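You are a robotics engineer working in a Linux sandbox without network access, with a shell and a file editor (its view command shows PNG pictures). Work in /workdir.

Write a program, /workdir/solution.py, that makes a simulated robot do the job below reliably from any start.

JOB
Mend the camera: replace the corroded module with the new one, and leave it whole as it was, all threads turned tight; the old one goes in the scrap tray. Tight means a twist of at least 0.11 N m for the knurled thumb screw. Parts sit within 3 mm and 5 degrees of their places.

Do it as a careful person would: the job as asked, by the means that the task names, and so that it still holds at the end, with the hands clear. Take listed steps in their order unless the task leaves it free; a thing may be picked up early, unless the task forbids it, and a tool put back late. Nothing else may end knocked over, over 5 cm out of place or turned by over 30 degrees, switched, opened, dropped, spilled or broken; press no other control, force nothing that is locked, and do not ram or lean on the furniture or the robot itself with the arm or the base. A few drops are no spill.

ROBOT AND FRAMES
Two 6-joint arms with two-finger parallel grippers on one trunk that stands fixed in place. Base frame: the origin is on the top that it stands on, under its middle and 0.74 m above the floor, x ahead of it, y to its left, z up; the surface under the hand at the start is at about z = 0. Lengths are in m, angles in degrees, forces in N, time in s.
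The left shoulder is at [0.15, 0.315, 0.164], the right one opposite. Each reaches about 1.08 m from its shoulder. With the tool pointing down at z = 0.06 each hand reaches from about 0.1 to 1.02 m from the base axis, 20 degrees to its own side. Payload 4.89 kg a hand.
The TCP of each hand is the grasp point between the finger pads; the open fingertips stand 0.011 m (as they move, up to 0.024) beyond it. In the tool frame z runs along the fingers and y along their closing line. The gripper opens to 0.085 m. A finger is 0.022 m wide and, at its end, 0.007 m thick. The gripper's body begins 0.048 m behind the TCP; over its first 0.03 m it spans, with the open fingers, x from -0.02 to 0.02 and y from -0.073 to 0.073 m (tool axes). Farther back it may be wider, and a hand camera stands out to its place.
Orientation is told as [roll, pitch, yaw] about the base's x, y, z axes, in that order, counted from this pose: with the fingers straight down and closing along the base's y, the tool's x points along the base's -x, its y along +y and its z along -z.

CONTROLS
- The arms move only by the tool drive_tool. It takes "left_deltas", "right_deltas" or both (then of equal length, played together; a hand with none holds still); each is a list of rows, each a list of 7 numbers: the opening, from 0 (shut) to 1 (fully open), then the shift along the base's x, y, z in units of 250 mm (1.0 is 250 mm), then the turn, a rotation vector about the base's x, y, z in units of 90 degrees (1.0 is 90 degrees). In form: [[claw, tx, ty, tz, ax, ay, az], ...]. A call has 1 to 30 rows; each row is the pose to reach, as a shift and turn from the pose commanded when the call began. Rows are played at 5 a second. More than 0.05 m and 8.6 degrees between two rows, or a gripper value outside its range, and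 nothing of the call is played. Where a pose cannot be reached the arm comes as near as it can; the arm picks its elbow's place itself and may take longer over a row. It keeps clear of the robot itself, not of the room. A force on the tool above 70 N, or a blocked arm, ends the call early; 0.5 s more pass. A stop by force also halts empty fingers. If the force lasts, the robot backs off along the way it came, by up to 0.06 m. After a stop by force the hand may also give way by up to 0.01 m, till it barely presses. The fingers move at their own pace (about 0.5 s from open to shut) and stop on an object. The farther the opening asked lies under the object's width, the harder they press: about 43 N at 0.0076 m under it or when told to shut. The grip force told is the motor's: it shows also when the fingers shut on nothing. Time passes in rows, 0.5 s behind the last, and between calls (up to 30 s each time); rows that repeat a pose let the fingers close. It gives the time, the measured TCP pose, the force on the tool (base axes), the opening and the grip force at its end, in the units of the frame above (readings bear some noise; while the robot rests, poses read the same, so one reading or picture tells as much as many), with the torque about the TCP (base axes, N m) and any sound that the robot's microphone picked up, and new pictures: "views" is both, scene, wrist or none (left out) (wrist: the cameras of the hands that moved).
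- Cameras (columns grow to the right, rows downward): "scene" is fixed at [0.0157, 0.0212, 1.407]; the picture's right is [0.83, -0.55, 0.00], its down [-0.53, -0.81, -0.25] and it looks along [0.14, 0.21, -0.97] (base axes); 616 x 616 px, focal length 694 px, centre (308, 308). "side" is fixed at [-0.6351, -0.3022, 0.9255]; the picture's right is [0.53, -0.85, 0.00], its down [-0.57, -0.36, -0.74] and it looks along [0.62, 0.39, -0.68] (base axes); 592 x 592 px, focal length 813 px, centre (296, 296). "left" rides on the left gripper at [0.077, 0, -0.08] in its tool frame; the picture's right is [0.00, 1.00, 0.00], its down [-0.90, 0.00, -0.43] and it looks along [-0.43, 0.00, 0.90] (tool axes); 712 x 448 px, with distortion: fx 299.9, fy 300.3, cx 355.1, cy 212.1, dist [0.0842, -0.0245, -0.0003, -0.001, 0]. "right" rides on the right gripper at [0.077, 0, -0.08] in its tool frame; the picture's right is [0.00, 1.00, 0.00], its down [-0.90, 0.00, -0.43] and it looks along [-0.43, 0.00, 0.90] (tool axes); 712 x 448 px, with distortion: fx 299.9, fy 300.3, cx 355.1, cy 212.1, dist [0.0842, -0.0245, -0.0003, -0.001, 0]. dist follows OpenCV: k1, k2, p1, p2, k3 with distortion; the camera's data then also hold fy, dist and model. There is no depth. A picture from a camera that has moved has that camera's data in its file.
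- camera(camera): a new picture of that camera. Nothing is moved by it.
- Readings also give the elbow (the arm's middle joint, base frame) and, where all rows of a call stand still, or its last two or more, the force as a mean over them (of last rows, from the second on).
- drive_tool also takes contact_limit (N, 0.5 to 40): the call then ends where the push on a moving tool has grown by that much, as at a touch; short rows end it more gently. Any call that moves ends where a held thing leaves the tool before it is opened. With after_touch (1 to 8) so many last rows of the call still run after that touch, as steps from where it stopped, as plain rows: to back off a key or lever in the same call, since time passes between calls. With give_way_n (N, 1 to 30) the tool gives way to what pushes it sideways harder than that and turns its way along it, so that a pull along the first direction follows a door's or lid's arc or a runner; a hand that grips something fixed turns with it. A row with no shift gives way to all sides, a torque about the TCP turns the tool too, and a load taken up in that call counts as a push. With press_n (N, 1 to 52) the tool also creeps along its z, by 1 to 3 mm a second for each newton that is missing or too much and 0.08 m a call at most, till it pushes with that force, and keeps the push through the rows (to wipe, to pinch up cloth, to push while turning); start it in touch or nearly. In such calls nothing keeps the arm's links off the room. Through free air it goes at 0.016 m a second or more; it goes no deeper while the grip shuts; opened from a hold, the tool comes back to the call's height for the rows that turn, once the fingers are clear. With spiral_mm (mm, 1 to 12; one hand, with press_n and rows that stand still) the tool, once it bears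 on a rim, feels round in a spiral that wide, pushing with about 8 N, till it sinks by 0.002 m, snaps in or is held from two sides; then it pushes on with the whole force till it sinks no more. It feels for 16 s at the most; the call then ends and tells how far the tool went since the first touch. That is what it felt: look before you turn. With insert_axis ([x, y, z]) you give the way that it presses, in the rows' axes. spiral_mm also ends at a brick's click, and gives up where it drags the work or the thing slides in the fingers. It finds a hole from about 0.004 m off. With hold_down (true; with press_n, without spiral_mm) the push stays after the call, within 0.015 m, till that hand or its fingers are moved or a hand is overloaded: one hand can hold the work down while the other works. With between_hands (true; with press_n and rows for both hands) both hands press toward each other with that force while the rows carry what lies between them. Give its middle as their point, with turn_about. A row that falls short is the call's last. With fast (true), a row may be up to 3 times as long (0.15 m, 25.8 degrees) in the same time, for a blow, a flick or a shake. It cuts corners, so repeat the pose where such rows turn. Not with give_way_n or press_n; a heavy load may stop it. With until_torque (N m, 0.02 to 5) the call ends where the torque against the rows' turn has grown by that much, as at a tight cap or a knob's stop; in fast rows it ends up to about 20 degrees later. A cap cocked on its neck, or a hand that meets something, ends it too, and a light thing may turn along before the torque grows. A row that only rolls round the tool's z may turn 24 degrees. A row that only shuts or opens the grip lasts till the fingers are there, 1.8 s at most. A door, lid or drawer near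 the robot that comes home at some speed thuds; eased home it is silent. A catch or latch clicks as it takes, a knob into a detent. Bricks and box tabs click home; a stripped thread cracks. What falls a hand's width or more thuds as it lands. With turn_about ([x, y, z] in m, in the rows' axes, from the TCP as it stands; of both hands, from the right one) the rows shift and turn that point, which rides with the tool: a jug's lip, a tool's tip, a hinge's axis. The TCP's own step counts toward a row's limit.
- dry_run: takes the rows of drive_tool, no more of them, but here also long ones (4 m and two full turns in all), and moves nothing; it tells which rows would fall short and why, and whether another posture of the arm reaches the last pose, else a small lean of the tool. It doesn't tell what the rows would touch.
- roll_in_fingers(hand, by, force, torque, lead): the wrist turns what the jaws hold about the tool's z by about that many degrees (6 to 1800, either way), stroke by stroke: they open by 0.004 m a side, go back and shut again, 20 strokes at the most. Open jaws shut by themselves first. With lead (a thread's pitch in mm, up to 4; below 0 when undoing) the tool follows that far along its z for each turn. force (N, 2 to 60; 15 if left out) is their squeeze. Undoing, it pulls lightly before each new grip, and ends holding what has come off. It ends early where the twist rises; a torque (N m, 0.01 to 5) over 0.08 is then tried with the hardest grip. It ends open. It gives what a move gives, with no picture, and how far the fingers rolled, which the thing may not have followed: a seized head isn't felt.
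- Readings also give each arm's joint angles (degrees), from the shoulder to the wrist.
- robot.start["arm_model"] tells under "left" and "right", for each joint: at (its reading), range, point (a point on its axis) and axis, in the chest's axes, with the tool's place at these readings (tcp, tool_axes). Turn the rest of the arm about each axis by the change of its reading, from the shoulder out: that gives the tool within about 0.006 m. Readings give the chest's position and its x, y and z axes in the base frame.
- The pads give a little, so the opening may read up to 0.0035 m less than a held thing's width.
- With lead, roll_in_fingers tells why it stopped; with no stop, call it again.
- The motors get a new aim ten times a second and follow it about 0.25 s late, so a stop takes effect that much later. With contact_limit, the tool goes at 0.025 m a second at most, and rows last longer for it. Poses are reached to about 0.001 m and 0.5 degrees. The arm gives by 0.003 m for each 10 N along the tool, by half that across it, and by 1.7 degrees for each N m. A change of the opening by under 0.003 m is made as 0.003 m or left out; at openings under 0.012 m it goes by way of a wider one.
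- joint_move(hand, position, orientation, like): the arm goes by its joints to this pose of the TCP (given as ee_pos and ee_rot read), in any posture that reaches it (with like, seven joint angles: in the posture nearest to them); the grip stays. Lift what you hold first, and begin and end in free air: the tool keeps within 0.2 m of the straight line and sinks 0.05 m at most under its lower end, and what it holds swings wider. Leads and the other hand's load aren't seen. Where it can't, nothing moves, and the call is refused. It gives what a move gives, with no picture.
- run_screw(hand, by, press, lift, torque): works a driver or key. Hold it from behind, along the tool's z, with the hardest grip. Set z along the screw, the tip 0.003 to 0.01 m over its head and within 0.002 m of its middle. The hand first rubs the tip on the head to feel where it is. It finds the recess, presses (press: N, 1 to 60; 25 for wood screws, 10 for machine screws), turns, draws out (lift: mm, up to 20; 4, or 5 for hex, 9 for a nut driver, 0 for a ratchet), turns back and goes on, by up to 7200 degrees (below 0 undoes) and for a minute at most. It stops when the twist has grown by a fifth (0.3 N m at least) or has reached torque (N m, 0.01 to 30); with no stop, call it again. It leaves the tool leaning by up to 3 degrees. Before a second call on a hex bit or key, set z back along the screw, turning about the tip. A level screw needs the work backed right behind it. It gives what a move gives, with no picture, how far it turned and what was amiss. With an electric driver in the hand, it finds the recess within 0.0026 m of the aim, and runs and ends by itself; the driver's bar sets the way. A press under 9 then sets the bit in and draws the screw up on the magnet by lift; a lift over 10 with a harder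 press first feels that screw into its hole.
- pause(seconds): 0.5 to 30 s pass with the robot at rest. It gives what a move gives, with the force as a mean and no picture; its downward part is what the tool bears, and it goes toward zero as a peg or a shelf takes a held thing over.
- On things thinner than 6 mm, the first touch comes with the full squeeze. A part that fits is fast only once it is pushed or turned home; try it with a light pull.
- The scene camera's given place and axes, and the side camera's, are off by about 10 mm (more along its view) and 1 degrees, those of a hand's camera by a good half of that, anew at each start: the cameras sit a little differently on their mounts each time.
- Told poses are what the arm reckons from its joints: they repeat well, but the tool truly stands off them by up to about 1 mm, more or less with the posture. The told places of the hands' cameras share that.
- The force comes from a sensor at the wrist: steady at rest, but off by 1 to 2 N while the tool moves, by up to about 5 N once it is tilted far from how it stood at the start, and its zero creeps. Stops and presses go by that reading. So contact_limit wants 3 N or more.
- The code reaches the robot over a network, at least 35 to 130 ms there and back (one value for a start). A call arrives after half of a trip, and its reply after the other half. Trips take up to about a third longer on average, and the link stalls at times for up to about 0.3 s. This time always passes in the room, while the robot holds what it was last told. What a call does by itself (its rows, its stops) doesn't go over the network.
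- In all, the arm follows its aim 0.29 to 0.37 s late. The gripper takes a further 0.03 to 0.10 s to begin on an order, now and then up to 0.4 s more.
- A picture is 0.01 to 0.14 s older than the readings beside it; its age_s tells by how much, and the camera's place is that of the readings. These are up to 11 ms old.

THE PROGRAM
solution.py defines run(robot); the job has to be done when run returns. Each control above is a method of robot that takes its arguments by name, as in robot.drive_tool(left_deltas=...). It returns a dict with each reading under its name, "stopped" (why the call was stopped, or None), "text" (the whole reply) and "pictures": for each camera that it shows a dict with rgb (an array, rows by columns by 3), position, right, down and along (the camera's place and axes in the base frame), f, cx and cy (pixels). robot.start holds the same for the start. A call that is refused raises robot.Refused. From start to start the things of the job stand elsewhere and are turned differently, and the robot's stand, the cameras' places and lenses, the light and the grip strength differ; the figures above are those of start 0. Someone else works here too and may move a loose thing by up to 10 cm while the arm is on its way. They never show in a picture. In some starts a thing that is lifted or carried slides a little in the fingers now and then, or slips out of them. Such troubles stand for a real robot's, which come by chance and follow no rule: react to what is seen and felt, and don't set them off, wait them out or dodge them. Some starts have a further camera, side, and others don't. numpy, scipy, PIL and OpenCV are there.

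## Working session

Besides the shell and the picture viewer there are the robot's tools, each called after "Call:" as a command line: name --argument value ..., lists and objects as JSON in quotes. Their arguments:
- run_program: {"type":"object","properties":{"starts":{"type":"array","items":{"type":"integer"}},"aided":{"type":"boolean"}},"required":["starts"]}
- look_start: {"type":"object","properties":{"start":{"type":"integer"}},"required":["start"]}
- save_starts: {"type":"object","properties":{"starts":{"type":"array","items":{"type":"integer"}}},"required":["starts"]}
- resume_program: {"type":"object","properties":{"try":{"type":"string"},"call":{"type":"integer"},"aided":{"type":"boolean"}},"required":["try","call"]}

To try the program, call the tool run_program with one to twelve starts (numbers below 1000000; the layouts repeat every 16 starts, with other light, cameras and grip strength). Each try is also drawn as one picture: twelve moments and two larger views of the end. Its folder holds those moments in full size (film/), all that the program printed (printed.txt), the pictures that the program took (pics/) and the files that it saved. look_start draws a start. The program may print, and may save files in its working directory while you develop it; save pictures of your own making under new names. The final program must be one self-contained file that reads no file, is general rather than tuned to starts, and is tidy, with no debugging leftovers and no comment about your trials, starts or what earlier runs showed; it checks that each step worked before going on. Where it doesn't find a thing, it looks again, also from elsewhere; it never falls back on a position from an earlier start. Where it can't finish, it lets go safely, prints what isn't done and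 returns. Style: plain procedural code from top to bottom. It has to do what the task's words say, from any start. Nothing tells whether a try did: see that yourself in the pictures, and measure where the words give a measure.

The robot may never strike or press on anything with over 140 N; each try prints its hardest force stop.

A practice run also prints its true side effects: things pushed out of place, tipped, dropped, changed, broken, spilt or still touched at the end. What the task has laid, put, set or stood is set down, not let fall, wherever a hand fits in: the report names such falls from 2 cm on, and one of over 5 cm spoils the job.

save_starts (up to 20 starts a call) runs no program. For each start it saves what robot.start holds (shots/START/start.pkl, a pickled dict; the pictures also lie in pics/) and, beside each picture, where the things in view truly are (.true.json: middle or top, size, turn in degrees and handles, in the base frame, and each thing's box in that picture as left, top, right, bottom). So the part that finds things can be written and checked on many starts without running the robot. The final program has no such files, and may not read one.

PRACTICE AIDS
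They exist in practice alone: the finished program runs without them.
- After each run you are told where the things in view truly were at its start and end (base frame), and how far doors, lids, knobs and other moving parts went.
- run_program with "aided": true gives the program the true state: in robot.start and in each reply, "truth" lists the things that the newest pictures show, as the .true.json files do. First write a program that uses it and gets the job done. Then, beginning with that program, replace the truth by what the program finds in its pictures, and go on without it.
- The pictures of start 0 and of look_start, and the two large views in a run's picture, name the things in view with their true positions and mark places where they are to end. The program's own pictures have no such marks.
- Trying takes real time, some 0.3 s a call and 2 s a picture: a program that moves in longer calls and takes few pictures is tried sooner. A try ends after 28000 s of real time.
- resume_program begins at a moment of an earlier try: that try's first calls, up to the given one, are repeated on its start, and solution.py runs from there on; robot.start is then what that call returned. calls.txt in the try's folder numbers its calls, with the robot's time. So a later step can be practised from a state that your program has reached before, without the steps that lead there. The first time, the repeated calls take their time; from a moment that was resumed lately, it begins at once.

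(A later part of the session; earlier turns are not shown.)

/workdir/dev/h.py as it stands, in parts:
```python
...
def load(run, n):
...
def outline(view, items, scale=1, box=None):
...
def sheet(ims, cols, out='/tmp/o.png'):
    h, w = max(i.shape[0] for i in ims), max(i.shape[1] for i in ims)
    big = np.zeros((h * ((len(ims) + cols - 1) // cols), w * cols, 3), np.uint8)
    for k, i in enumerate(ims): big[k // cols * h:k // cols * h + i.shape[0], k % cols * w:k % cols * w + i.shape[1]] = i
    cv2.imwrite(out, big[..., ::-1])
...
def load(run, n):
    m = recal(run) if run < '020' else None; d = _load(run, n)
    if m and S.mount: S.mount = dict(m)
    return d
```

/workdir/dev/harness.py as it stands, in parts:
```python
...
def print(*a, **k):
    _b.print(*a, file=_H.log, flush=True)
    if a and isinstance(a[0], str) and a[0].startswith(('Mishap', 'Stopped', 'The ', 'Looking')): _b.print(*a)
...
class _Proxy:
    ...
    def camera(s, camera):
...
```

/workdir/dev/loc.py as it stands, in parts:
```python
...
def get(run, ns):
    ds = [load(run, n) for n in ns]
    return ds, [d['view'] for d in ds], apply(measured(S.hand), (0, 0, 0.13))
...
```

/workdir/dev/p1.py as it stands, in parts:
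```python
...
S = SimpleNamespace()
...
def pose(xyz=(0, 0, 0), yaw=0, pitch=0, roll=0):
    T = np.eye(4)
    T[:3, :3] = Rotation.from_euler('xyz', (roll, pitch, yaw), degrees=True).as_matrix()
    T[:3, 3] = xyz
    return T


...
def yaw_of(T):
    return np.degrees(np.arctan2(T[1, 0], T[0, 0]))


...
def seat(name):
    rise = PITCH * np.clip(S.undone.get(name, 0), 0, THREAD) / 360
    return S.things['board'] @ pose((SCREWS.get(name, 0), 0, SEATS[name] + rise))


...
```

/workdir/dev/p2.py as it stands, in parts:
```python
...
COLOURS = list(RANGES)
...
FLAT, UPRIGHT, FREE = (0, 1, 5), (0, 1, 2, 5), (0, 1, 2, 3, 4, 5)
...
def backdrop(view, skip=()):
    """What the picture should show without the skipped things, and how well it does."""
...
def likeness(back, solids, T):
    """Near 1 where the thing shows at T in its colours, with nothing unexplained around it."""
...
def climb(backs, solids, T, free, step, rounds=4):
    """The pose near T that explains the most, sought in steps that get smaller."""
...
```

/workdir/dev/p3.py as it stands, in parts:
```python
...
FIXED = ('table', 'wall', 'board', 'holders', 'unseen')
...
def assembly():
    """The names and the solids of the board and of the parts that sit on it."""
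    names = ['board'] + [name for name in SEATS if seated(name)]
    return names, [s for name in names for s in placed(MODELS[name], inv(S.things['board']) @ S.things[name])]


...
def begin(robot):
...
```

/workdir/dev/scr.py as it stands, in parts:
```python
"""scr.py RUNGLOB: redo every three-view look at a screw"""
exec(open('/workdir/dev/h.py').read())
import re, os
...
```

```bash
cd /workdir; cat dev/harness.py dev/h.py dev/mk.sh dev/drops.py dev/loop.py dev/plug.py; ls runs/039_start88 runs/039_start88/* | head -80
```

```text
# ======== practice harness (never part of the final file)
import pickle as _pk, time as _tm, traceback as _tb
_DROPS = {}
_H = SimpleNamespace(held=None, when=None, drops=0, step_drops=0, n=0, truth={}, all=[], calls=0, log=open('log.txt', 'w'))
import builtins as _b
def print(*a, **k):
    _b.print(*a, file=_H.log, flush=True)
    if a and isinstance(a[0], str) and a[0].startswith(('Mishap', 'Stopped', 'The ', 'Looking')): _b.print(*a)
def _fmt(T):
    return '%s z(%s) y%.1f' % (np.round(T[:3, 3] * 1000, 1), np.round(T[:3, 2], 3), yaw_of(T))
class _Proxy:
    def __init__(s, r): s.r = r; s.start = r.start; s.Refused = r.Refused
    def camera(s, camera):
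        r = s.r.camera(camera=camera); _H.n += 1; _H.calls += 1
        _H.truth = {}; _H.all = r.get('truth') or []
        for t in r.get('truth') or []: _H.truth.setdefault(t['name'], t)
        st = {k: v for k, v in vars(S).items() if k not in ('robot', 'first_views', 'reply', 'held')}
        st['held'] = dict(vars(S.held)) if S.held else None
        st['reply'] = {k: v for k, v in S.reply.items() if k not in ('pictures', 'truth')}
        who = [f.name for f in _tb.extract_stack() if f.name not in ('wrap', '<lambda>')][-6:-2]
        _pk.dump(dict(pic=r['pictures'][camera], cam=camera, S=st, truth=r.get('truth'), who=who), open('v%03d.pkl' % _H.n, 'wb'))
        print('  c%d pic v%03d' % (_H.calls, _H.n), camera, who[-2:])
        return r
    def drive_tool(s, **k):
        h = S.hand; names = [f.name for f in _tb.extract_stack()]
        if S.held is not None and S.held is not _H.held:
            _H.held = S.held; _H.when = _H.rng.choice(['lift', 'go', 'lower'], p=[.35, .4, .25]) if _H.rng.random() < _DROPS.get(S.held.name, 0) and _H.drops < _DROPS.get('most', 4) and _H.step_drops < 1 else None
        stage = 'lift' if names[-5:-3] == ['pick', 'straight'] else 'go' if 'carry_to' in names else 'lower' if 'lower' in names else None
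        if S.held is not None and _H.when and stage == _H.when:
            rows = k[h + '_deltas']; at = int(_H.rng.integers(max(len(rows) - 1, 1))); grip = rows[0][0]; _H.when = None; _H.drops += 1; _H.step_drops += 1
            k[h + '_deltas'] = [list(x) if i < at else [min((S.held.width + 0.007) / OPEN, 1)] + list(x[1:]) for i, x in enumerate(rows[:at + 2])]
            s.r.drive_tool(**k); _H.calls += 1
            r = s.r.drive_tool(**{h + '_deltas': [[grip, 0, 0, 0, 0, 0, 0]] * 2}); r = dict(r); r['stopped'] = 'emulated'
            _b.print('  DROP', S.held.name, stage); print('  DROP', S.held.name, stage, at, len(rows), 'board xyz', np.round((inv(S.things['board']) @ pose(r[h + '_ee_pos']))[:3, 3] * 1000))
        else: r = s.r.drive_tool(**k)
        _H.calls += 1
        std = ('t:', 'left_', 'right_', 'chest', 'left joints', 'right joints', 'stops so far')
        ex = [l.split('; the commanded')[0][:230] for l in r['text'].split('\n') if not l.startswith(std)]
        who = [f.name for f in _tb.extract_stack() if f.name not in ('play', 'follow', 'drive_tool', 'wrap')][-3:]
        print('   c%d %.0f %s' % (_H.calls, r['t'], h[0]), '>'.join(who), len(k[h + '_deltas']), r[h + '_ee_pos'], r[h + '_ee_rot'], 'F', r[h + '_force'], 'Tz', r[h + '_torque'][2], 'w', r[h + '_gripper_width'], ' | '.join(ex))
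        return r
_NAMES = {'cover': ('dome cover', 0.0275), 'shroud': ('lens shroud', 0.018), 'ring': ('infrared lamp ring', 0.005), 'old module': ('corroded module', 0), 'new module': ('new module', 0), 'tray': ('scrap', 0.004), 'leaflet': ('leaflet', 0.133), **{n: ('knurled thumb screw', 0.0005) for n in SCREWS}}
def _err(name, T):
    t = min([t for t in _H.all if t['name'] == _NAMES[name][0]], key=lambda t: norm(T[:3, 3] - t.get('centre', t.get('top'))), default=None)
    if not t: return 'no truth'
    return 'err %s truth %s yaw %s tilt %s' % (np.round((apply(T, (0, 0, _NAMES[name][1])) - t.get('centre', t.get('top'))) * 1000, 1), t.get('centre'), t['yaw'], t.get('tilt'))
def _watch(name, after):
    f = globals()[name]
    def wrap(*a, **k):
        t = _tm.process_time(); r = f(*a, **k); after(r, a, _tm.process_time() - t); return r
    globals()[name] = wrap
_watch('fitted', lambda r, a, t: print('  FIT', a[0], 'like %.2f' % r[0], _fmt(r[1]), 'moved', np.round(difference(a[2], r[1])[0] * 1000, 1), np.round(difference(a[2], r[1])[1], 1), _err(a[0], r[1])))
_watch('refine', lambda r, a, t: len(a) > 4 and a[4] and print('  CAL', len(a[0]), 'share %.2f' % r[1], _fmt(r[0]), [np.round(x * k, 2) for x, k in zip(difference(np.eye(4), S.mount.get(S.hand, np.eye(4))), (1000, 1))], _err('cover', r[0] @ pose((0, 0, .034))), '%.1fs' % t))
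_watch('survey_table', lambda r, a, t: print('  TABLE', '%.1fs' % t, *['\n     %s %s %s' % (n, _fmt(S.things[n]), _err(n, S.things[n])) for n in ('leaflet', 'tray', 'new module') if n in S.things]))
_watch('plan', lambda r, a, t: print('  PLAN none') if r is None else print('  PLAN', a, r[0], 'lean', r[1].lean, 'w', r[1].width, r[3], 'board xy', np.round((inv(S.things['board']) @ r[2])[:3, 3] * 1000), '%.1fs' % t))
_watch('locate', lambda r, a, t: print('  LOCATE none') if r[1] is None else print('  LOCATE', a[0], 'sure %.2f' % r[0], _fmt(r[1]), 'tilt %.0f' % np.degrees(np.arccos(np.clip(r[1][2, 2], -1, 1))), 'board', np.round((inv(S.things['board']) @ r[1])[:3, 3] * 1000), _err(a[0], r[1]), '%.1fs' % t))
_check_hold = check_hold
def check_hold(view, finely):
    before = held_pose(); _check_hold(view, finely); d = difference(before, held_pose())
    print('  HOLD', S.held.name, finely, np.round(d[0] * 1000, 1), np.round(d[1], 1), 'was', _err(S.held.name, before).split(' truth')[0], 'now', _err(S.held.name, held_pose()), 'own yaw %.1f' % yaw_of(held_pose()))
_watch('ease_in', lambda r, a, t: print('  EASED %.1f' % (r * 1000)))
_watch('plug_in', lambda r, a, t: print('  PLUGGED %.1f' % (r * 1000)))
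_watch('press_cover', lambda r, a, t: print('  PRESSED %.1f' % (1000 * apply(measured(S.hand), (0, 0, fingertips(opening())))[2] - 42)))
_watch('route', lambda r, a, t: t > 1 and print('  ROUTE', len(r), '%.1fs' % t))
_watch('feel_screw', lambda r, a, t: print('  FELT', _fmt(S.things['board'])))
_watch('swing_round', lambda r, a, t: print('  SWING', r[0], len(r[1])))
_run, _attempt, _job, _begin = run, attempt, job, begin
_H.step = 0
def attempt(action, *a):
    r = _attempt(action, *a); _H.step += 1; _H.step_drops = 0
    st = {k: v for k, v in vars(S).items() if k not in ('robot', 'first_views', 'reply')}
    _pk.dump((st, _H.step, _H.calls, _H.n), open('s%02d.pkl' % _H.step, 'wb')); print('  STEP', _H.step, 'call', _H.calls)
    return r
def job():
    return _job()[_H.step:]
def begin(robot):
    if '_RESUME' not in globals(): return _begin(robot)
    import base64, zlib
    st, _H.step, _H.calls, _H.n = min((_pk.loads(zlib.decompress(base64.b64decode(x))) for x in _RESUME), key=lambda e: sum(norm(e[0]['aim'][h][:3, 3] - robot.start[h + '_ee_pos']) for h in SIDES))
    robot.start.setdefault('pictures', {})
    vars(S).update(_DEFAULTS); vars(S).update(st); S.robot, S.reply = robot, robot.start
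_DEFAULTS = {'bad_grips': [], 'snapped': False}
def run(robot):
    _H.rng = np.random.default_rng(int(robot.start['pictures']['scene']['rgb'].sum()) if robot.start.get('pictures') else 1)
    _run(_Proxy(robot))
"""offline helpers: load a saved picture + state"""
import sys, pickle, glob, time, json
exec(open('/workdir/dev/p1.py').read() + open('/workdir/dev/p2.py').read() + open('/workdir/dev/p3.py').read())
np.set_printoptions(precision=3, suppress=True, linewidth=200)
def load(run, n):
    d = pickle.load(open(glob.glob('/workdir/runs/%s/**/v%03d.pkl' % (run, n), recursive=True)[0], 'rb'))
    for k in list(vars(S)): delattr(S, k)
    for k, v in d['S'].items(): setattr(S, k, v)
    S.held = SimpleNamespace(**S.held) if S.held else None; S.caution = getattr(S, 'caution', 0); S.bad_grips = getattr(S, 'bad_grips', []); S.dead_ends = getattr(S, 'dead_ends', {'left': [], 'right': []})
    if 'holder' in S.things: S.things['holders'] = S.things.pop('holder'); S.things.pop('cradle', None)
    d['view'] = view_of(d['pic'], d['cam'])
    d['T'] = {}
    for t in d['truth'] or []: d['T'].setdefault(t['name'], t)
    return d
PAL = np.array([(60,90,140),(200,150,80),(255,255,255),(40,40,40),(150,150,150),(0,200,0),(255,0,0),(160,80,0),(255,0,255),(0,0,0)], np.uint8)
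def outline(view, items, scale=1, box=None):
    im = np.clip(view.rgb, 0, 255).astype(np.uint8)
    x0, y0, x1, y1 = box or (0, 0, im.shape[1], im.shape[0])
    im = cv2.resize(np.ascontiguousarray(im[y0:y1, x0:x1]), None, fx=scale, fy=scale, interpolation=cv2.INTER_CUBIC)
    for solids, T, col in items:
        for s in solids:
            P = apply(inv(eye(view)) @ T, s.points)
            if P[:, 2].min() < 0.01: continue
            h = cv2.convexHull(pixels(view, P).astype(np.float32))[:, 0]
            cv2.polylines(im, [np.round(((h - (x0, y0) + 0.5) * scale - 0.5) * 16).astype(np.int32)], True, col, 1, cv2.LINE_AA, 4)
    return im
def box_round(view, p, r):
    c = pixels(view, apply(inv(eye(view)), np.array([p], float)))[0].astype(int)
    H, W = view.blank.shape
    x0, y0 = int(np.clip(c[0] - r, 0, W - 2 * r)), int(np.clip(c[1] - r, 0, H - 2 * r))
    return x0, y0, x0 + 2 * r, y0 + 2 * r
def classes(view, box, scale, names=('table', 'metal', 'dark', 'green')):
    x0, y0, x1, y1 = box
    s = {n: view.suits[COLOURS.index(n)][y0:y1, x0:x1].astype(np.float32)[..., None] for n in COLOURS[:-2]}
    im = s['table'] * (0, 0, 160) + s['metal'] * (110, 110, 0) + s['dark'] * (140, 0, 0) + s['green'] * (0, 255, 0) + s['rust'] * (0, 90, 90)
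    return cv2.resize(np.clip(im, 0, 255).astype(np.uint8), None, fx=scale, fy=scale, interpolation=cv2.INTER_NEAREST)
def sheet(ims, cols, out='/tmp/o.png'):
    h, w = max(i.shape[0] for i in ims), max(i.shape[1] for i in ims)
    big = np.zeros((h * ((len(ims) + cols - 1) // cols), w * cols, 3), np.uint8)
    for k, i in enumerate(ims): big[k // cols * h:k // cols * h + i.shape[0], k % cols * w:k % cols * w + i.shape[1]] = i
    cv2.imwrite(out, big[..., ::-1])
_load, _CAL = load, {}
def recal(run, verbose=False):
    """the mount of the near hand's camera, fitted anew with the present models"""
    if run not in _CAL:
        views = []
        for n in range(1, 12):
            d = _load(run, n)
            if 'survey_board' not in d['who']: break
            views.append(d['view']); t = d['T'].get('dome cover') or t
        _load(run, len(views) + 1); S.things = {k: v for k, v in S.things.items()}; old = S.things['board']
        names, solids = assembly(); backs = [backdrop(v, names) for v in views]
        T, share = refine(backs, solids, old, FLAT, [old] * len(backs))
        _CAL[run] = dict(S.mount)
        if verbose:
            felt = pickle.load(open('/workdir/runs/%s/s05.pkl' % run, 'rb'))[0]['boards'][views[0].camera]
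            print(run, len(views), 'share %.2f' % share, 'old-felt', np.round((old - felt)[:2, 3] * 1000, 1), 'new-felt', np.round((T - felt)[:2, 3] * 1000, 1), '%.2f' % difference(felt, T)[1][2], 'truth-felt', np.round((t['centre'] - felt[:3, 3])[:2] * 1000, 1))
    return _CAL[run]
def load(run, n):
    m = recal(run) if run < '020' else None; d = _load(run, n)
    if m and S.mount: S.mount = dict(m)
    return d
#!/bin/bash
cd /workdir/dev; cat p1.py p2.py p3.py "$@" > ../solution.py; python3 -m py_compile ../solution.py && wc -l ../solution.py
_DROPS = {'cover': 0.3, 'shroud': 0.4, 'ring': 0.4, 'old module': 0.5, 'new module': 0.35, 'most': 5}
_DROPS = {'left thumb screw': 1, 'right thumb screw': 1, 'most': 99}
_job0 = _job
def _job():
    steps = _job0()[:5]
    for k in range(1):
        for where in ('seat', 'table'):
            steps += [('%s %s' % (where, name), bring, name, where) for name in SCREWS]
    return steps
import sys,re
for run in sys.argv[1:]:
    print('==',run); cur=[]
    for l in open('/workdir/runs/%s/log.txt'%run):
        m=re.search(r'(plug_in|is_fast)>shift_by>straight \d+ \[(.*?)\] \[.*?\] F \[(.*?)\]',l)
        if m:
            z=float(m[2].split(',')[2])*1000; f=[float(x) for x in m[3].split(',')]
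            cur.append('%s%.1f/%.0f%s'%('^' if m[1]=='is_fast' else '',z-60,f[2],'!' if 'snap' in l else ''))
        elif "PLAN ('new module', 'seat')" in l and ' seat board' in l: print(' ',l.split(')')[1].split('board')[0]); seen=1
        elif 'EASED' in l and not cur: e=l.split()[1]
        elif 'PLUGGED' in l: print('    E%s'%e,' '.join(cur if len(cur)>12 or '!' in ''.join(cur) or '-v' in run else cur[:1]+cur[-3:]),'P'+l.split()[1]); cur=[]
        elif cur and ('let_go' in l or 'Mishap' in l): print('   ',' '.join(cur)); cur=[]
        if 'Mishap' in l and 'module' in l: print('  ',l.strip())
runs/039_start88/calls.txt
runs/039_start88/film.png
runs/039_start88/log.txt
runs/039_start88/printed.txt
runs/039_start88/solution.py
runs/039_start88/v001.pkl
runs/039_start88/v002.pkl
runs/039_start88/v003.pkl
runs/039_start88/v004.pkl
runs/039_start88/v005.pkl
runs/039_start88/v006.pkl
runs/039_start88/v007.pkl
runs/039_start88/v008.pkl
runs/039_start88/v009.pkl
runs/039_start88/v010.pkl
runs/039_start88/v011.pkl
runs/039_start88/v012.pkl
runs/039_start88/v013.pkl
runs/039_start88/v014.pkl
runs/039_start88/v015.pkl
runs/039_start88/v016.pkl
runs/039_start88/v017.pkl
runs/039_start88/v018.pkl
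runs/039_start88/v019.pkl
runs/039_start88/v020.pkl
runs/039_start88/v021.pkl
runs/039_start88/v022.pkl
runs/039_start88/v023.pkl
runs/039_start88/v024.pkl
runs/039_start88/v025.pkl
runs/039_start88/v026.pkl
runs/039_start88/v027.pkl
runs/039_start88/v028.pkl
runs/039_start88/v029.pkl
runs/039_start88/v030.pkl
runs/039_start88/v031.pkl
runs/039_start88/v032.pkl
runs/039_start88/v033.pkl
runs/039_start88/v034.pkl
runs/039_start88/v035.pkl
runs/039_start88/v036.pkl
runs/039_start88/v037.pkl
runs/039_start88/v038.pkl
runs/039_start88/v039.pkl
runs/039_start88/v040.pkl
runs/039_start88/v041.pkl
runs/039_start88/v042.pkl
runs/039_start88/v043.pkl
runs/039_start88/v044.pkl
runs/039_start88/v045.pkl
runs/039_start88/v046.pkl
runs/039_start88/v047.pkl
runs/039_start88/v048.pkl
runs/039_start88/v049.pkl
runs/039_start88/v050.pkl
runs/039_start88/v051.pkl
runs/039_start88/v052.pkl
runs/039_start88/v053.pkl
runs/039_start88/v054.pkl
runs/039_start88/v055.pkl
runs/039_start88/v056.pkl
runs/039_start88/v057.pkl
runs/039_start88/v058.pkl
runs/039_start88/v059.pkl
runs/039_start88/v060.pkl
runs/039_start88/v061.pkl
runs/039_start88/v062.pkl
runs/039_start88/v063.pkl
runs/039_start88/v064.pkl
runs/039_start88/v065.pkl
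runs/039_start88/v066.pkl
runs/039_start88/v067.pkl
runs/039_start88/v068.pkl
runs/039_start88/v069.pkl
runs/039_start88/v070.pkl
runs/039_start88/v071.pkl
runs/039_start88/v072.pkl
runs/039_start88/v073.pkl
runs/039_start88/v074.pkl
runs/039_start88/v075.pkl
```

```bash
cd /workdir; cat > /tmp/a.py <<'E'
exec(open('/workdir/dev/h.py').read())
ims=[]
for n in (1,2,3):
    d=load('039_start88',n); v=d['view']
    names, solids = assembly()
    back=backdrop(v,names)
    _,T=climb([back],solids,S.things['board'],UPRIGHT,0.016,6)
    print(n, likeness(back,solids,T), (T-S.things['board'])[:3,3], yaw_of(T), d['T'].get('dome cover'))
    ims.append(outline(v,[(solids,T,(255,0,0))]))
    s = {n: v.suits[COLOURS.index(n)].astype(np.float32)[..., None] for n in COLOURS[:-2]}
    im = s['table'] * (0, 0, 160) + s['white'] * (200, 200, 200) + s['wood'] * (160, 90, 0) + s['green'] * (0, 255, 0)+s['red']*(255,0,0)
    ims.append(np.clip(im,0,255).astype(np.uint8))
sheet(ims,2)
E
python3 /tmp/a.py
```

```text
1 -0.41039033198186775 [ 0.02  -0.004 -0.016] -44.997928857645014 {'name': 'dome cover', 'centre': [0.19, -0.235, 0.062], 'size': [0.156, 0.09, 0.055], 'yaw': -45.0, 'tilt': 0, 'foot_top_z': [0.034, 0.089]}
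2 -0.35379951982420077 [ 0.008  0.    -0.023] -40.992709935804754 {'name': 'dome cover', 'centre': [0.19, -0.235, 0.062], 'size': [0.156, 0.09, 0.055], 'yaw': -45.0, 'tilt': 0, 'foot_top_z': [0.034, 0.089]}
3 -0.04661164718468952 [ 0.012 -0.014 -0.012] -44.76232774459558 {'name': 'dome cover', 'centre': [0.19, -0.235, 0.062], 'size': [0.156, 0.09, 0.055], 'yaw': -45.0, 'tilt': 0, 'foot_top_z': [0.034, 0.089]}
```

View /tmp/o.png

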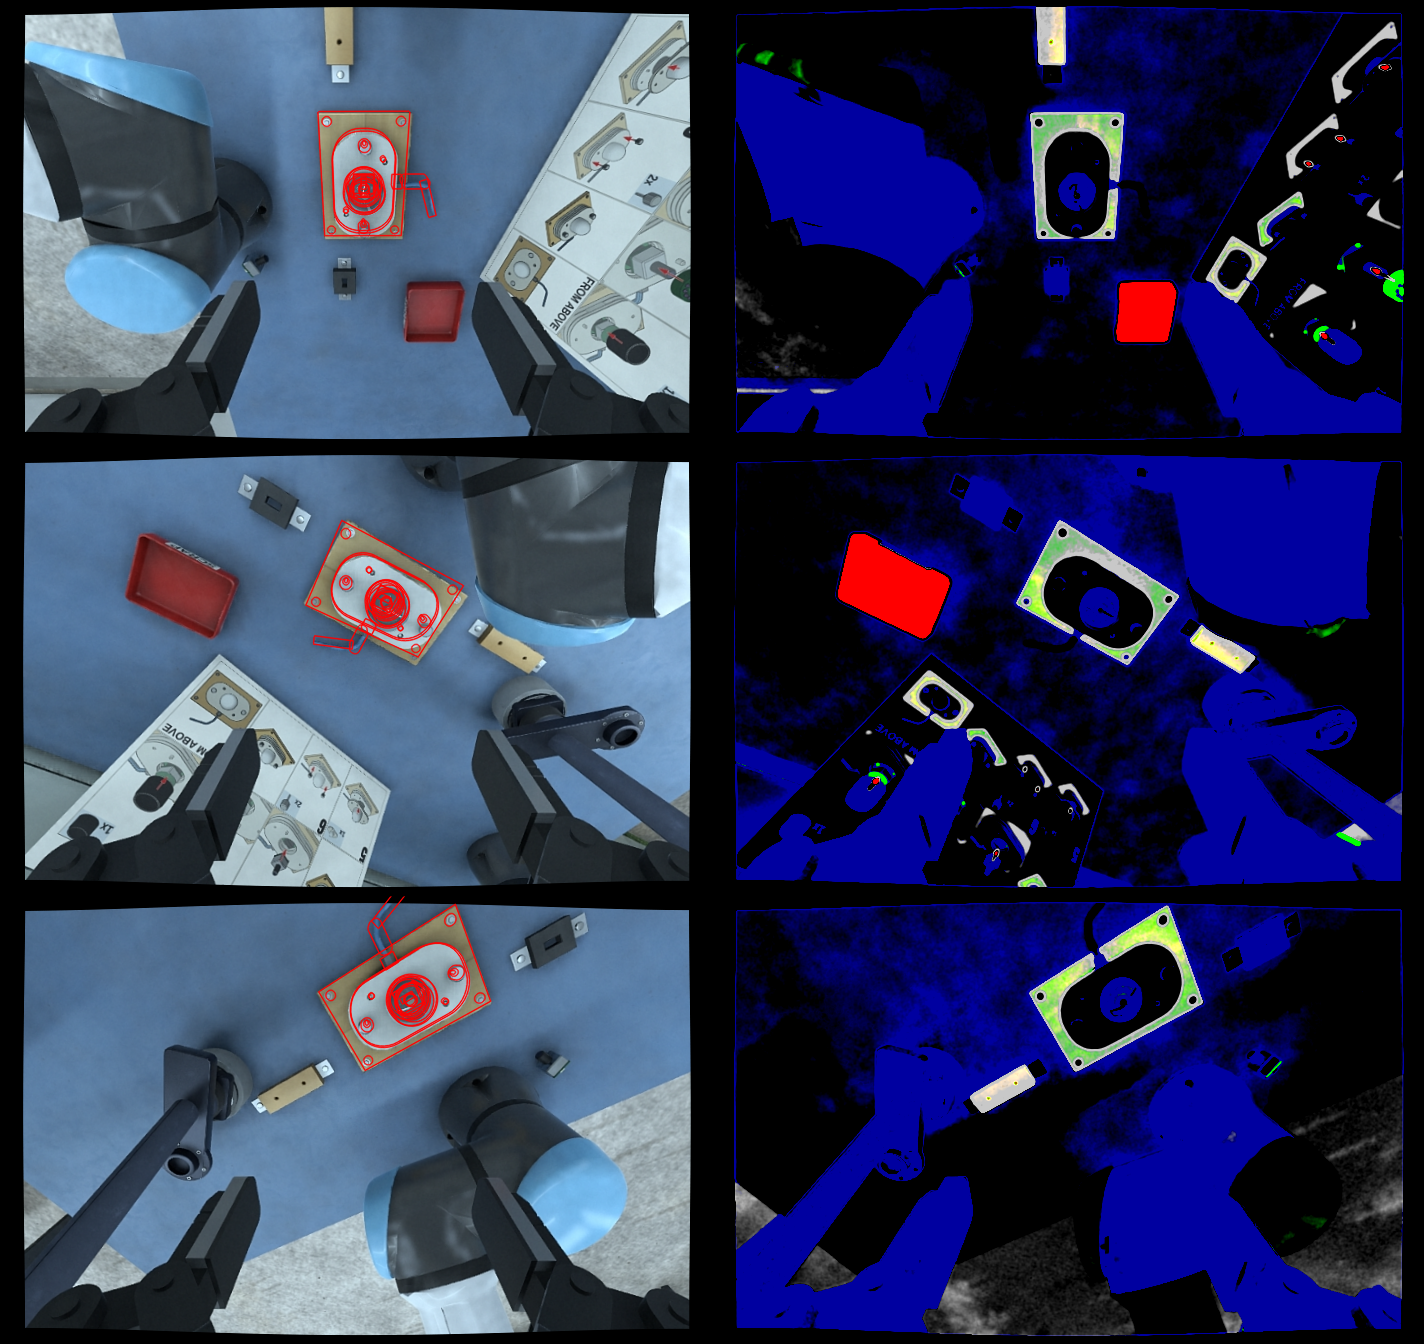

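Call:
save_starts --starts '[88,100,101,102,103,104,105,106,107,108,109,110,111,112,113,114,115,116,117,118]'

```text
shots/88: start.pkl, pics/000_scene.true.json, pics/000_right.true.json, pics/000_left.true.json, pics/000_side.true.json
shots/100: start.pkl, pics/000_scene.true.json, pics/000_right.true.json, pics/000_left.true.json, pics/000_side.true.json
shots/101: start.pkl, pics/000_scene.true.json, pics/000_right.true.json, pics/000_left.true.json, pics/000_side.true.json
shots/102: start.pkl, pics/000_scene.true.json, pics/000_right.true.json, pics/000_left.true.json, pics/000_side.true.json
shots/103: start.pkl, pics/000_scene.true.json, pics/000_right.true.json, pics/000_left.true.json, pics/000_side.true.json
shots/104: start.pkl, pics/000_scene.true.json, pics/000_right.true.json, pics/000_left.true.json, pics/000_side.true.json
shots/105: start.pkl, pics/000_scene.true.json, pics/000_right.true.json, pics/000_left.true.json, pics/000_side.true.json
shots/106: start.pkl, pics/000_scene.true.json, pics/000_right.true.json, pics/000_left.true.json, pics/000_side.true.json
shots/107: start.pkl, pics/000_scene.true.json, pics/000_right.true.json, pics/000_left.true.json, pics/000_side.true.json
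shots/108: start.pkl, pics/000_scene.true.json, pics/000_right.true.json, pics/000_left.true.json, pics/000_side.true.json
shots/109: start.pkl, pics/000_scene.true.json, pics/000_right.true.json, pics/000_left.true.json, pics/000_side.true.json
shots/110: start.pkl, pics/000_scene.true.json, pics/000_right.true.json, pics/000_left.true.json, pics/000_side.true.json
shots/111: start.pkl, pics/000_scene.true.json, pics/000_right.true.json, pics/000_left.true.json, pics/000_side.true.json
shots/112: start.pkl, pics/000_scene.true.json, pics/000_right.true.json, pics/000_left.true.json, pics/000_side.true.json
shots/113: start.pkl, pics/000_scene.true.json, pics/000_right.true.json, pics/000_left.true.json, pics/000_side.true.json
shots/114: start.pkl, pics/000_scene.true.json, pics/000_right.true.json, pics/000_left.true.json, pics/000_side.true.json
shots/115: start.pkl, pics/000_scene.true.json, pics/000_right.true.json, pics/000_left.true.json, pics/000_side.true.json
shots/116: start.pkl, pics/000_scene.true.json, pics/000_right.true.json, pics/000_left.true.json, pics/000_side.true.json
shots/117: start.pkl, pics/000_scene.true.json, pics/000_right.true.json, pics/000_left.true.json, pics/000_side.true.json
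shots/118: start.pkl, pics/000_scene.true.json, pics/000_right.true.json, pics/000_left.true.json, pics/000_side.true.json
```

Call:
save_starts --starts '[119,120,121,122,123,124,125,126,127,128,129,130,131,132,133,134,135,136,137,138]'

```text
shots/119: start.pkl, pics/000_scene.true.json, pics/000_right.true.json, pics/000_left.true.json, pics/000_side.true.json
shots/120: start.pkl, pics/000_scene.true.json, pics/000_right.true.json, pics/000_left.true.json, pics/000_side.true.json
shots/121: start.pkl, pics/000_scene.true.json, pics/000_right.true.json, pics/000_left.true.json, pics/000_side.true.json
shots/122: start.pkl, pics/000_scene.true.json, pics/000_right.true.json, pics/000_left.true.json, pics/000_side.true.json
shots/123: start.pkl, pics/000_scene.true.json, pics/000_right.true.json, pics/000_left.true.json, pics/000_side.true.json
shots/124: start.pkl, pics/000_scene.true.json, pics/000_right.true.json, pics/000_left.true.json, pics/000_side.true.json
shots/125: start.pkl, pics/000_scene.true.json, pics/000_right.true.json, pics/000_left.true.json, pics/000_side.true.json
shots/126: start.pkl, pics/000_scene.true.json, pics/000_right.true.json, pics/000_left.true.json, pics/000_side.true.json
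shots/127: start.pkl, pics/000_scene.true.json, pics/000_right.true.json, pics/000_left.true.json, pics/000_side.true.json
shots/128: start.pkl, pics/000_scene.true.json, pics/000_right.true.json, pics/000_left.true.json, pics/000_side.true.json
shots/129: start.pkl, pics/000_scene.true.json, pics/000_right.true.json, pics/000_left.true.json, pics/000_side.true.json
start 130: the simulator could not run this start; take another
shots/131: start.pkl, pics/000_scene.true.json, pics/000_right.true.json, pics/000_left.true.json, pics/000_side.true.json
shots/132: start.pkl, pics/000_scene.true.json, pics/000_right.true.json, pics/000_left.true.json, pics/000_side.true.json
shots/133: start.pkl, pics/000_scene.true.json, pics/000_right.true.json, pics/000_left.true.json, pics/000_side.true.json
shots/134: start.pkl, pics/000_scene.true.json, pics/000_right.true.json, pics/000_left.true.json, pics/000_side.true.json
shots/135: start.pkl, pics/000_scene.true.json, pics/000_right.true.json, pics/000_left.true.json, pics/000_side.true.json
shots/136: start.pkl, pics/000_scene.true.json, pics/000_right.true.json, pics/000_left.true.json, pics/000_side.true.json
shots/137: start.pkl, pics/000_scene.true.json, pics/000_right.true.json, pics/000_left.true.json, pics/000_side.true.json
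shots/138: start.pkl, pics/000_scene.true.json, pics/000_right.true.json, pics/000_left.true.json, pics/000_side.true.json
```

Call:
save_starts --starts '[139,140,141,142,143,144,145,146,147,148,149,150,151,152,153,154,155,156,157,158]'

```text
shots/139: start.pkl, pics/000_scene.true.json, pics/000_right.true.json, pics/000_left.true.json, pics/000_side.true.json
shots/140: start.pkl, pics/000_scene.true.json, pics/000_right.true.json, pics/000_left.true.json, pics/000_side.true.json
shots/141: start.pkl, pics/000_scene.true.json, pics/000_right.true.json, pics/000_left.true.json, pics/000_side.true.json
shots/142: start.pkl, pics/000_scene.true.json, pics/000_right.true.json, pics/000_left.true.json, pics/000_side.true.json
shots/143: start.pkl, pics/000_scene.true.json, pics/000_right.true.json, pics/000_left.true.json, pics/000_side.true.json
shots/144: start.pkl, pics/000_scene.true.json, pics/000_right.true.json, pics/000_left.true.json, pics/000_side.true.json
shots/145: start.pkl, pics/000_scene.true.json, pics/000_right.true.json, pics/000_left.true.json, pics/000_side.true.json
shots/146: start.pkl, pics/000_scene.true.json, pics/000_right.true.json, pics/000_left.true.json, pics/000_side.true.json
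shots/147: start.pkl, pics/000_scene.true.json, pics/000_right.true.json, pics/000_left.true.json, pics/000_side.true.json
shots/148: start.pkl, pics/000_scene.true.json, pics/000_right.true.json, pics/000_left.true.json, pics/000_side.true.json
shots/149: start.pkl, pics/000_scene.true.json, pics/000_right.true.json, pics/000_left.true.json, pics/000_side.true.json
shots/150: start.pkl, pics/000_scene.true.json, pics/000_right.true.json, pics/000_left.true.json, pics/000_side.true.json
shots/151: start.pkl, pics/000_scene.true.json, pics/000_right.true.json, pics/000_left.true.json, pics/000_side.true.json
shots/152: start.pkl, pics/000_scene.true.json, pics/000_right.true.json, pics/000_left.true.json, pics/000_side.true.json
shots/153: start.pkl, pics/000_scene.true.json, pics/000_right.true.json, pics/000_left.true.json, pics/000_side.true.json
shots/154: start.pkl, pics/000_scene.true.json, pics/000_right.true.json, pics/000_left.true.json, pics/000_side.true.json
shots/155: start.pkl, pics/000_scene.true.json, pics/000_right.true.json, pics/000_left.true.json, pics/000_side.true.json
shots/156: start.pkl, pics/000_scene.true.json, pics/000_right.true.json, pics/000_left.true.json, pics/000_side.true.json
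shots/157: start.pkl, pics/000_scene.true.json, pics/000_right.true.json, pics/000_left.true.json, pics/000_side.true.json
shots/158: start.pkl, pics/000_scene.true.json, pics/000_right.true.json, pics/000_left.true.json, pics/000_side.true.json
```

```bash
cd /workdir; ls shots | wc -l; ls shots | tr '\n' ' '; ls -R shots/100; cat dev/bench.py | head -50; df -h /workdir | tail -1
```

```text
75
0 1 10 100 101 102 103 104 105 106 107 108 109 11 110 111 112 113 114 115 116 117 118 119 12 120 121 122 123 124 125 126 127 128 129 13 131 132 133 134 135 136 137 138 139 14 140 141 142 143 144 145 146 147 148 149 15 150 151 152 153 154 155 156 157 158 2 3 4 5 6 7 8 88 9 shots/100:
pics
start.pkl

shots/100/pics:
000_left.json
000_left.png
000_left.true.json
000_right.json
000_right.png
000_right.true.json
000_scene.json
000_scene.png
000_scene.true.json
000_side.json
000_side.png
000_side.true.json
"""bench.py NAME..: fit errors on the saved pictures of resting parts"""
exec(open('/workdir/dev/h.py').read())
NAMES = {'cover': ('dome cover', 0.0275), 'shroud': ('lens shroud', 0.018), 'ring': ('infrared lamp ring', 0.005), 'new module': ('new module', 0), 'tray': ('scrap', 0.004)}
RUNS = [a for a in sys.argv[1:] if '_start' in a] or ['019_start0', '019_start5', '019_start9', '019_start14', '016_start1', '016_start5']
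for run in RUNS:
    E = {}
    for f in sorted(glob.glob('/workdir/runs/%s/v*.pkl' % run)):
        n = int(f[-7:-4])
        if n < 8 or run == '019_start0' and 45 < n < 95: continue
        d = load(run, n)
        if d['cam'] == 'scene' or S.held: continue
        for name in [a for a in sys.argv[1:] if a in NAMES]:
            t = d['T'].get(NAMES[name][0]); z = NAMES[name][1]
            if not t: continue
            c = np.array(t.get('centre', t.get('top')))
            if c[2] > 0.04 or norm(c - measured(S.hand)[:3, 3]) > 0.25 or norm((c - measured(S.hand)[:3, 3])[:2]) > 0.08: continue
            if name == 'new module':
                if name not in S.things or norm(S.things[name][:3, 3] - c) > 0.006: continue
                T = nudged(S.things[name], c - S.things[name][:3, 3])
            else: T = pose((*c[:2], 0), t['yaw'])
            like, F = fitted(name, backdrop(d['view'], (name,)), nudged(T, (0.002, -0.002, 0)), 0.003)
            E.setdefault(name, []).append((like, norm((F - T)[:2, 3]) * 1000))
    for name, e in E.items(): print(run, name, ' '.join('%.2f/%.1f' % x for x in e))
/dev/vda        252G   11G   71G  14% /
```

```bash
cd /workdir; cat > dev/shot.py <<'E'
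exec(open('/workdir/dev/h.py').read())
import os
def shot(n):
    for k in list(vars(S)): delattr(S, k)
    st = pickle.load(open('/workdir/shots/%d/start.pkl' % n, 'rb'))
    begin(SimpleNamespace(start=st)); S.dead_ends = {'left': [], 'right': []}
    truth = {}
    for f in glob.glob('/workdir/shots/%d/pics/*.true.json' % n):
        j = json.load(open(f))
        for t in (j if isinstance(j, list) else j['things']): truth.setdefault(t['name'], t)
    return st, truth
def true_board(truth):
    c = truth['dome cover']; T = pose((*c['centre'][:2], 0), c['yaw'])
    l = truth['leaflet']; p = np.array(l.get('centre', l.get('top')))
    return T if (inv(T) @ pose(p))[1, 3] > 0 else T @ pose(yaw=180)
SHOTS = sorted(int(x) for x in os.listdir('/workdir/shots'))
def traits_of(view):
    red, green, blue = cv2.split(np.log(cv2.GaussianBlur(view.rgb, (0, 0), 0.7) + 8))
    return [(red + green + blue) / 3, blue - red, 2 * green - red - blue]
E
cat > /tmp/a.py <<'E'
exec(open('/workdir/dev/shot.py').read())
R=[]
for n in SHOTS:
    st, truth = shot(n)
    T = true_board(truth)
    S.things.update({name: T for name in FIXED}); S.things['cover']=seat('cover')
    l=truth['leaflet']; S.things['leaflet']=pose((*l.get('centre',l.get('top'))[:2],0), l['yaw'])
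    out=[]
    for v in S.first_views:
        b=backdrop(v); tr=traits_of(v); m=cv2.erode((b.colour==0).astype(np.uint8),np.ones((15,15)))>0
        if m.mean()<0.01: out.append('%s -'%v.camera); continue
        med=[np.median(t[m]) for t in tr]
        out.append('%s %2.0f%% %.1f %.2f %.2f'%(v.camera[:2],100*m.mean(),*med)); R.append(med)
    print(n,' | '.join(out))
R=np.array(R); print(np.percentile(R,[0,2,10,50,90,98,100],axis=0))
E
python3 /tmp/a.py
```

```text
0 sc 35% 4.7 0.28 -0.01 | ri 20% 4.7 0.23 -0.01 | le 42% 4.8 0.27 -0.02 | si 29% 4.6 0.31 -0.04
1 sc 54% 5.0 0.26 0.01 | ri 29% 4.8 0.33 0.03 | le 19% 4.9 0.26 -0.00 | si 19% 4.9 0.26 -0.01
2 sc  9% 4.6 0.25 -0.02 | ri 38% 4.7 0.25 -0.01 | le 38% 4.9 0.26 0.01 | si 32% 4.7 0.30 0.01
3 sc 39% 4.5 0.23 -0.05 | ri 48% 4.7 0.32 -0.05 | le 21% 4.3 0.30 -0.03 | si 31% 4.6 0.34 -0.01
4 sc 38% 4.9 0.21 -0.05 | ri 44% 4.9 0.08 -0.09 | le 23% 4.7 0.25 0.03 | si 34% 5.1 0.32 -0.01
5 sc 31% 4.5 0.33 0.01 | ri 41% 4.8 0.40 0.06 | le 19% 4.7 0.29 0.01 | si 32% 4.6 0.33 0.03
6 sc 47% 4.8 0.29 -0.03 | ri 29% 4.8 0.29 -0.02 | le 29% 4.5 0.26 -0.01 | si 23% 4.8 0.32 -0.01
7 sc 37% 4.9 0.25 -0.04 | ri 29% 4.9 0.33 -0.03 | le 19% 4.8 0.33 -0.04 | si 22% 4.9 0.36 -0.01
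8 sc 36% 4.7 0.29 0.01 | ri 47% 4.9 0.32 0.02 | le 22% 4.4 0.31 -0.00 | si 37% 4.8 0.33 0.02
9 sc 47% 4.7 0.30 0.01 | ri 30% 4.9 0.34 -0.03 | le 21% 4.5 0.27 -0.02 | si 21% 4.8 0.27 -0.02
10 sc 41% 4.6 0.27 0.01 | ri 48% 4.7 0.27 -0.00 | le 24% 4.7 0.31 0.02 | si 20% 4.9 0.32 0.07
11 sc 33% 4.7 0.17 0.01 | ri 22% 4.6 0.22 0.03 | le 42% 4.9 0.27 0.02 | si 25% 4.8 0.27 0.02
12 sc 40% 4.9 0.27 -0.01 | ri 21% 4.9 0.31 0.01 | le 43% 5.1 0.21 -0.03 | si 31% 4.9 0.28 -0.00
13 sc 36% 4.9 0.28 -0.04 | ri 19% 4.9 0.28 -0.03 | le 48% 4.9 0.33 -0.00 | si 22% 4.7 0.45 -0.01
14 sc 34% 4.5 0.27 -0.06 | ri 48% 4.8 0.37 -0.03 | le 19% 4.3 0.32 -0.03 | si 35% 4.7 0.27 -0.04Traceback (most recent call last):
  File "/tmp/a.py", line 5, in <module>
    T = true_board(truth)
  File "<string>", line 14, in true_board
KeyError: 'leaflet'
```

```bash
cd /workdir; python3 - <<'E'
s=open('dev/shot.py').read()
s=s.replace("""    l = truth['leaflet']; p = np.array(l.get('centre', l.get('top')))
    return T if (inv(T) @ pose(p))[1, 3] > 0 else T @ pose(yaw=180)""","""    return T if (inv(T) @ pose((0.3, 0, 0)))[1, 3] * 0 + np.array(T[:2, 1]) @ LAY[n % 16] > 0 else T @ pose(yaw=180)""").replace("def true_board(truth):","def true_board(truth, n):")
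s+="""
LAY = {}
for _n in SHOTS:
    _t = {}
    for f in glob.glob('/workdir/shots/%d/pics/*.true.json' % _n):
        j = json.load(open(f))
        for t in (j if isinstance(j, list) else j['things']): _t.setdefault(t['name'], t)
    if 'leaflet' in _t and 'dome cover' in _t: LAY[_n % 16] = np.subtract(_t['leaflet'].get('centre', _t['leaflet'].get('top')), _t['dome cover']['centre'])[:2]
"""
open('dev/shot.py','w').write(s)
s=open('/tmp/a.py').read().replace('true_board(truth)','true_board(truth,n)').replace("    l=truth['leaflet'];","    l=truth.get('leaflet')\n    if l:").replace("for n in SHOTS:","for n in SHOTS[15:]:").replace("    T = true","    if 'dome cover' not in truth: print(n,'no cover'); continue\n    T = true")
open('/tmp/a.py','w').write(s)
E
python3 /tmp/a.py
```

```text
Traceback (most recent call last):
  File "/tmp/a.py", line 6, in <module>
    T = true_board(truth,n)
  File "<string>", line 14, in true_board
KeyError: 15
```

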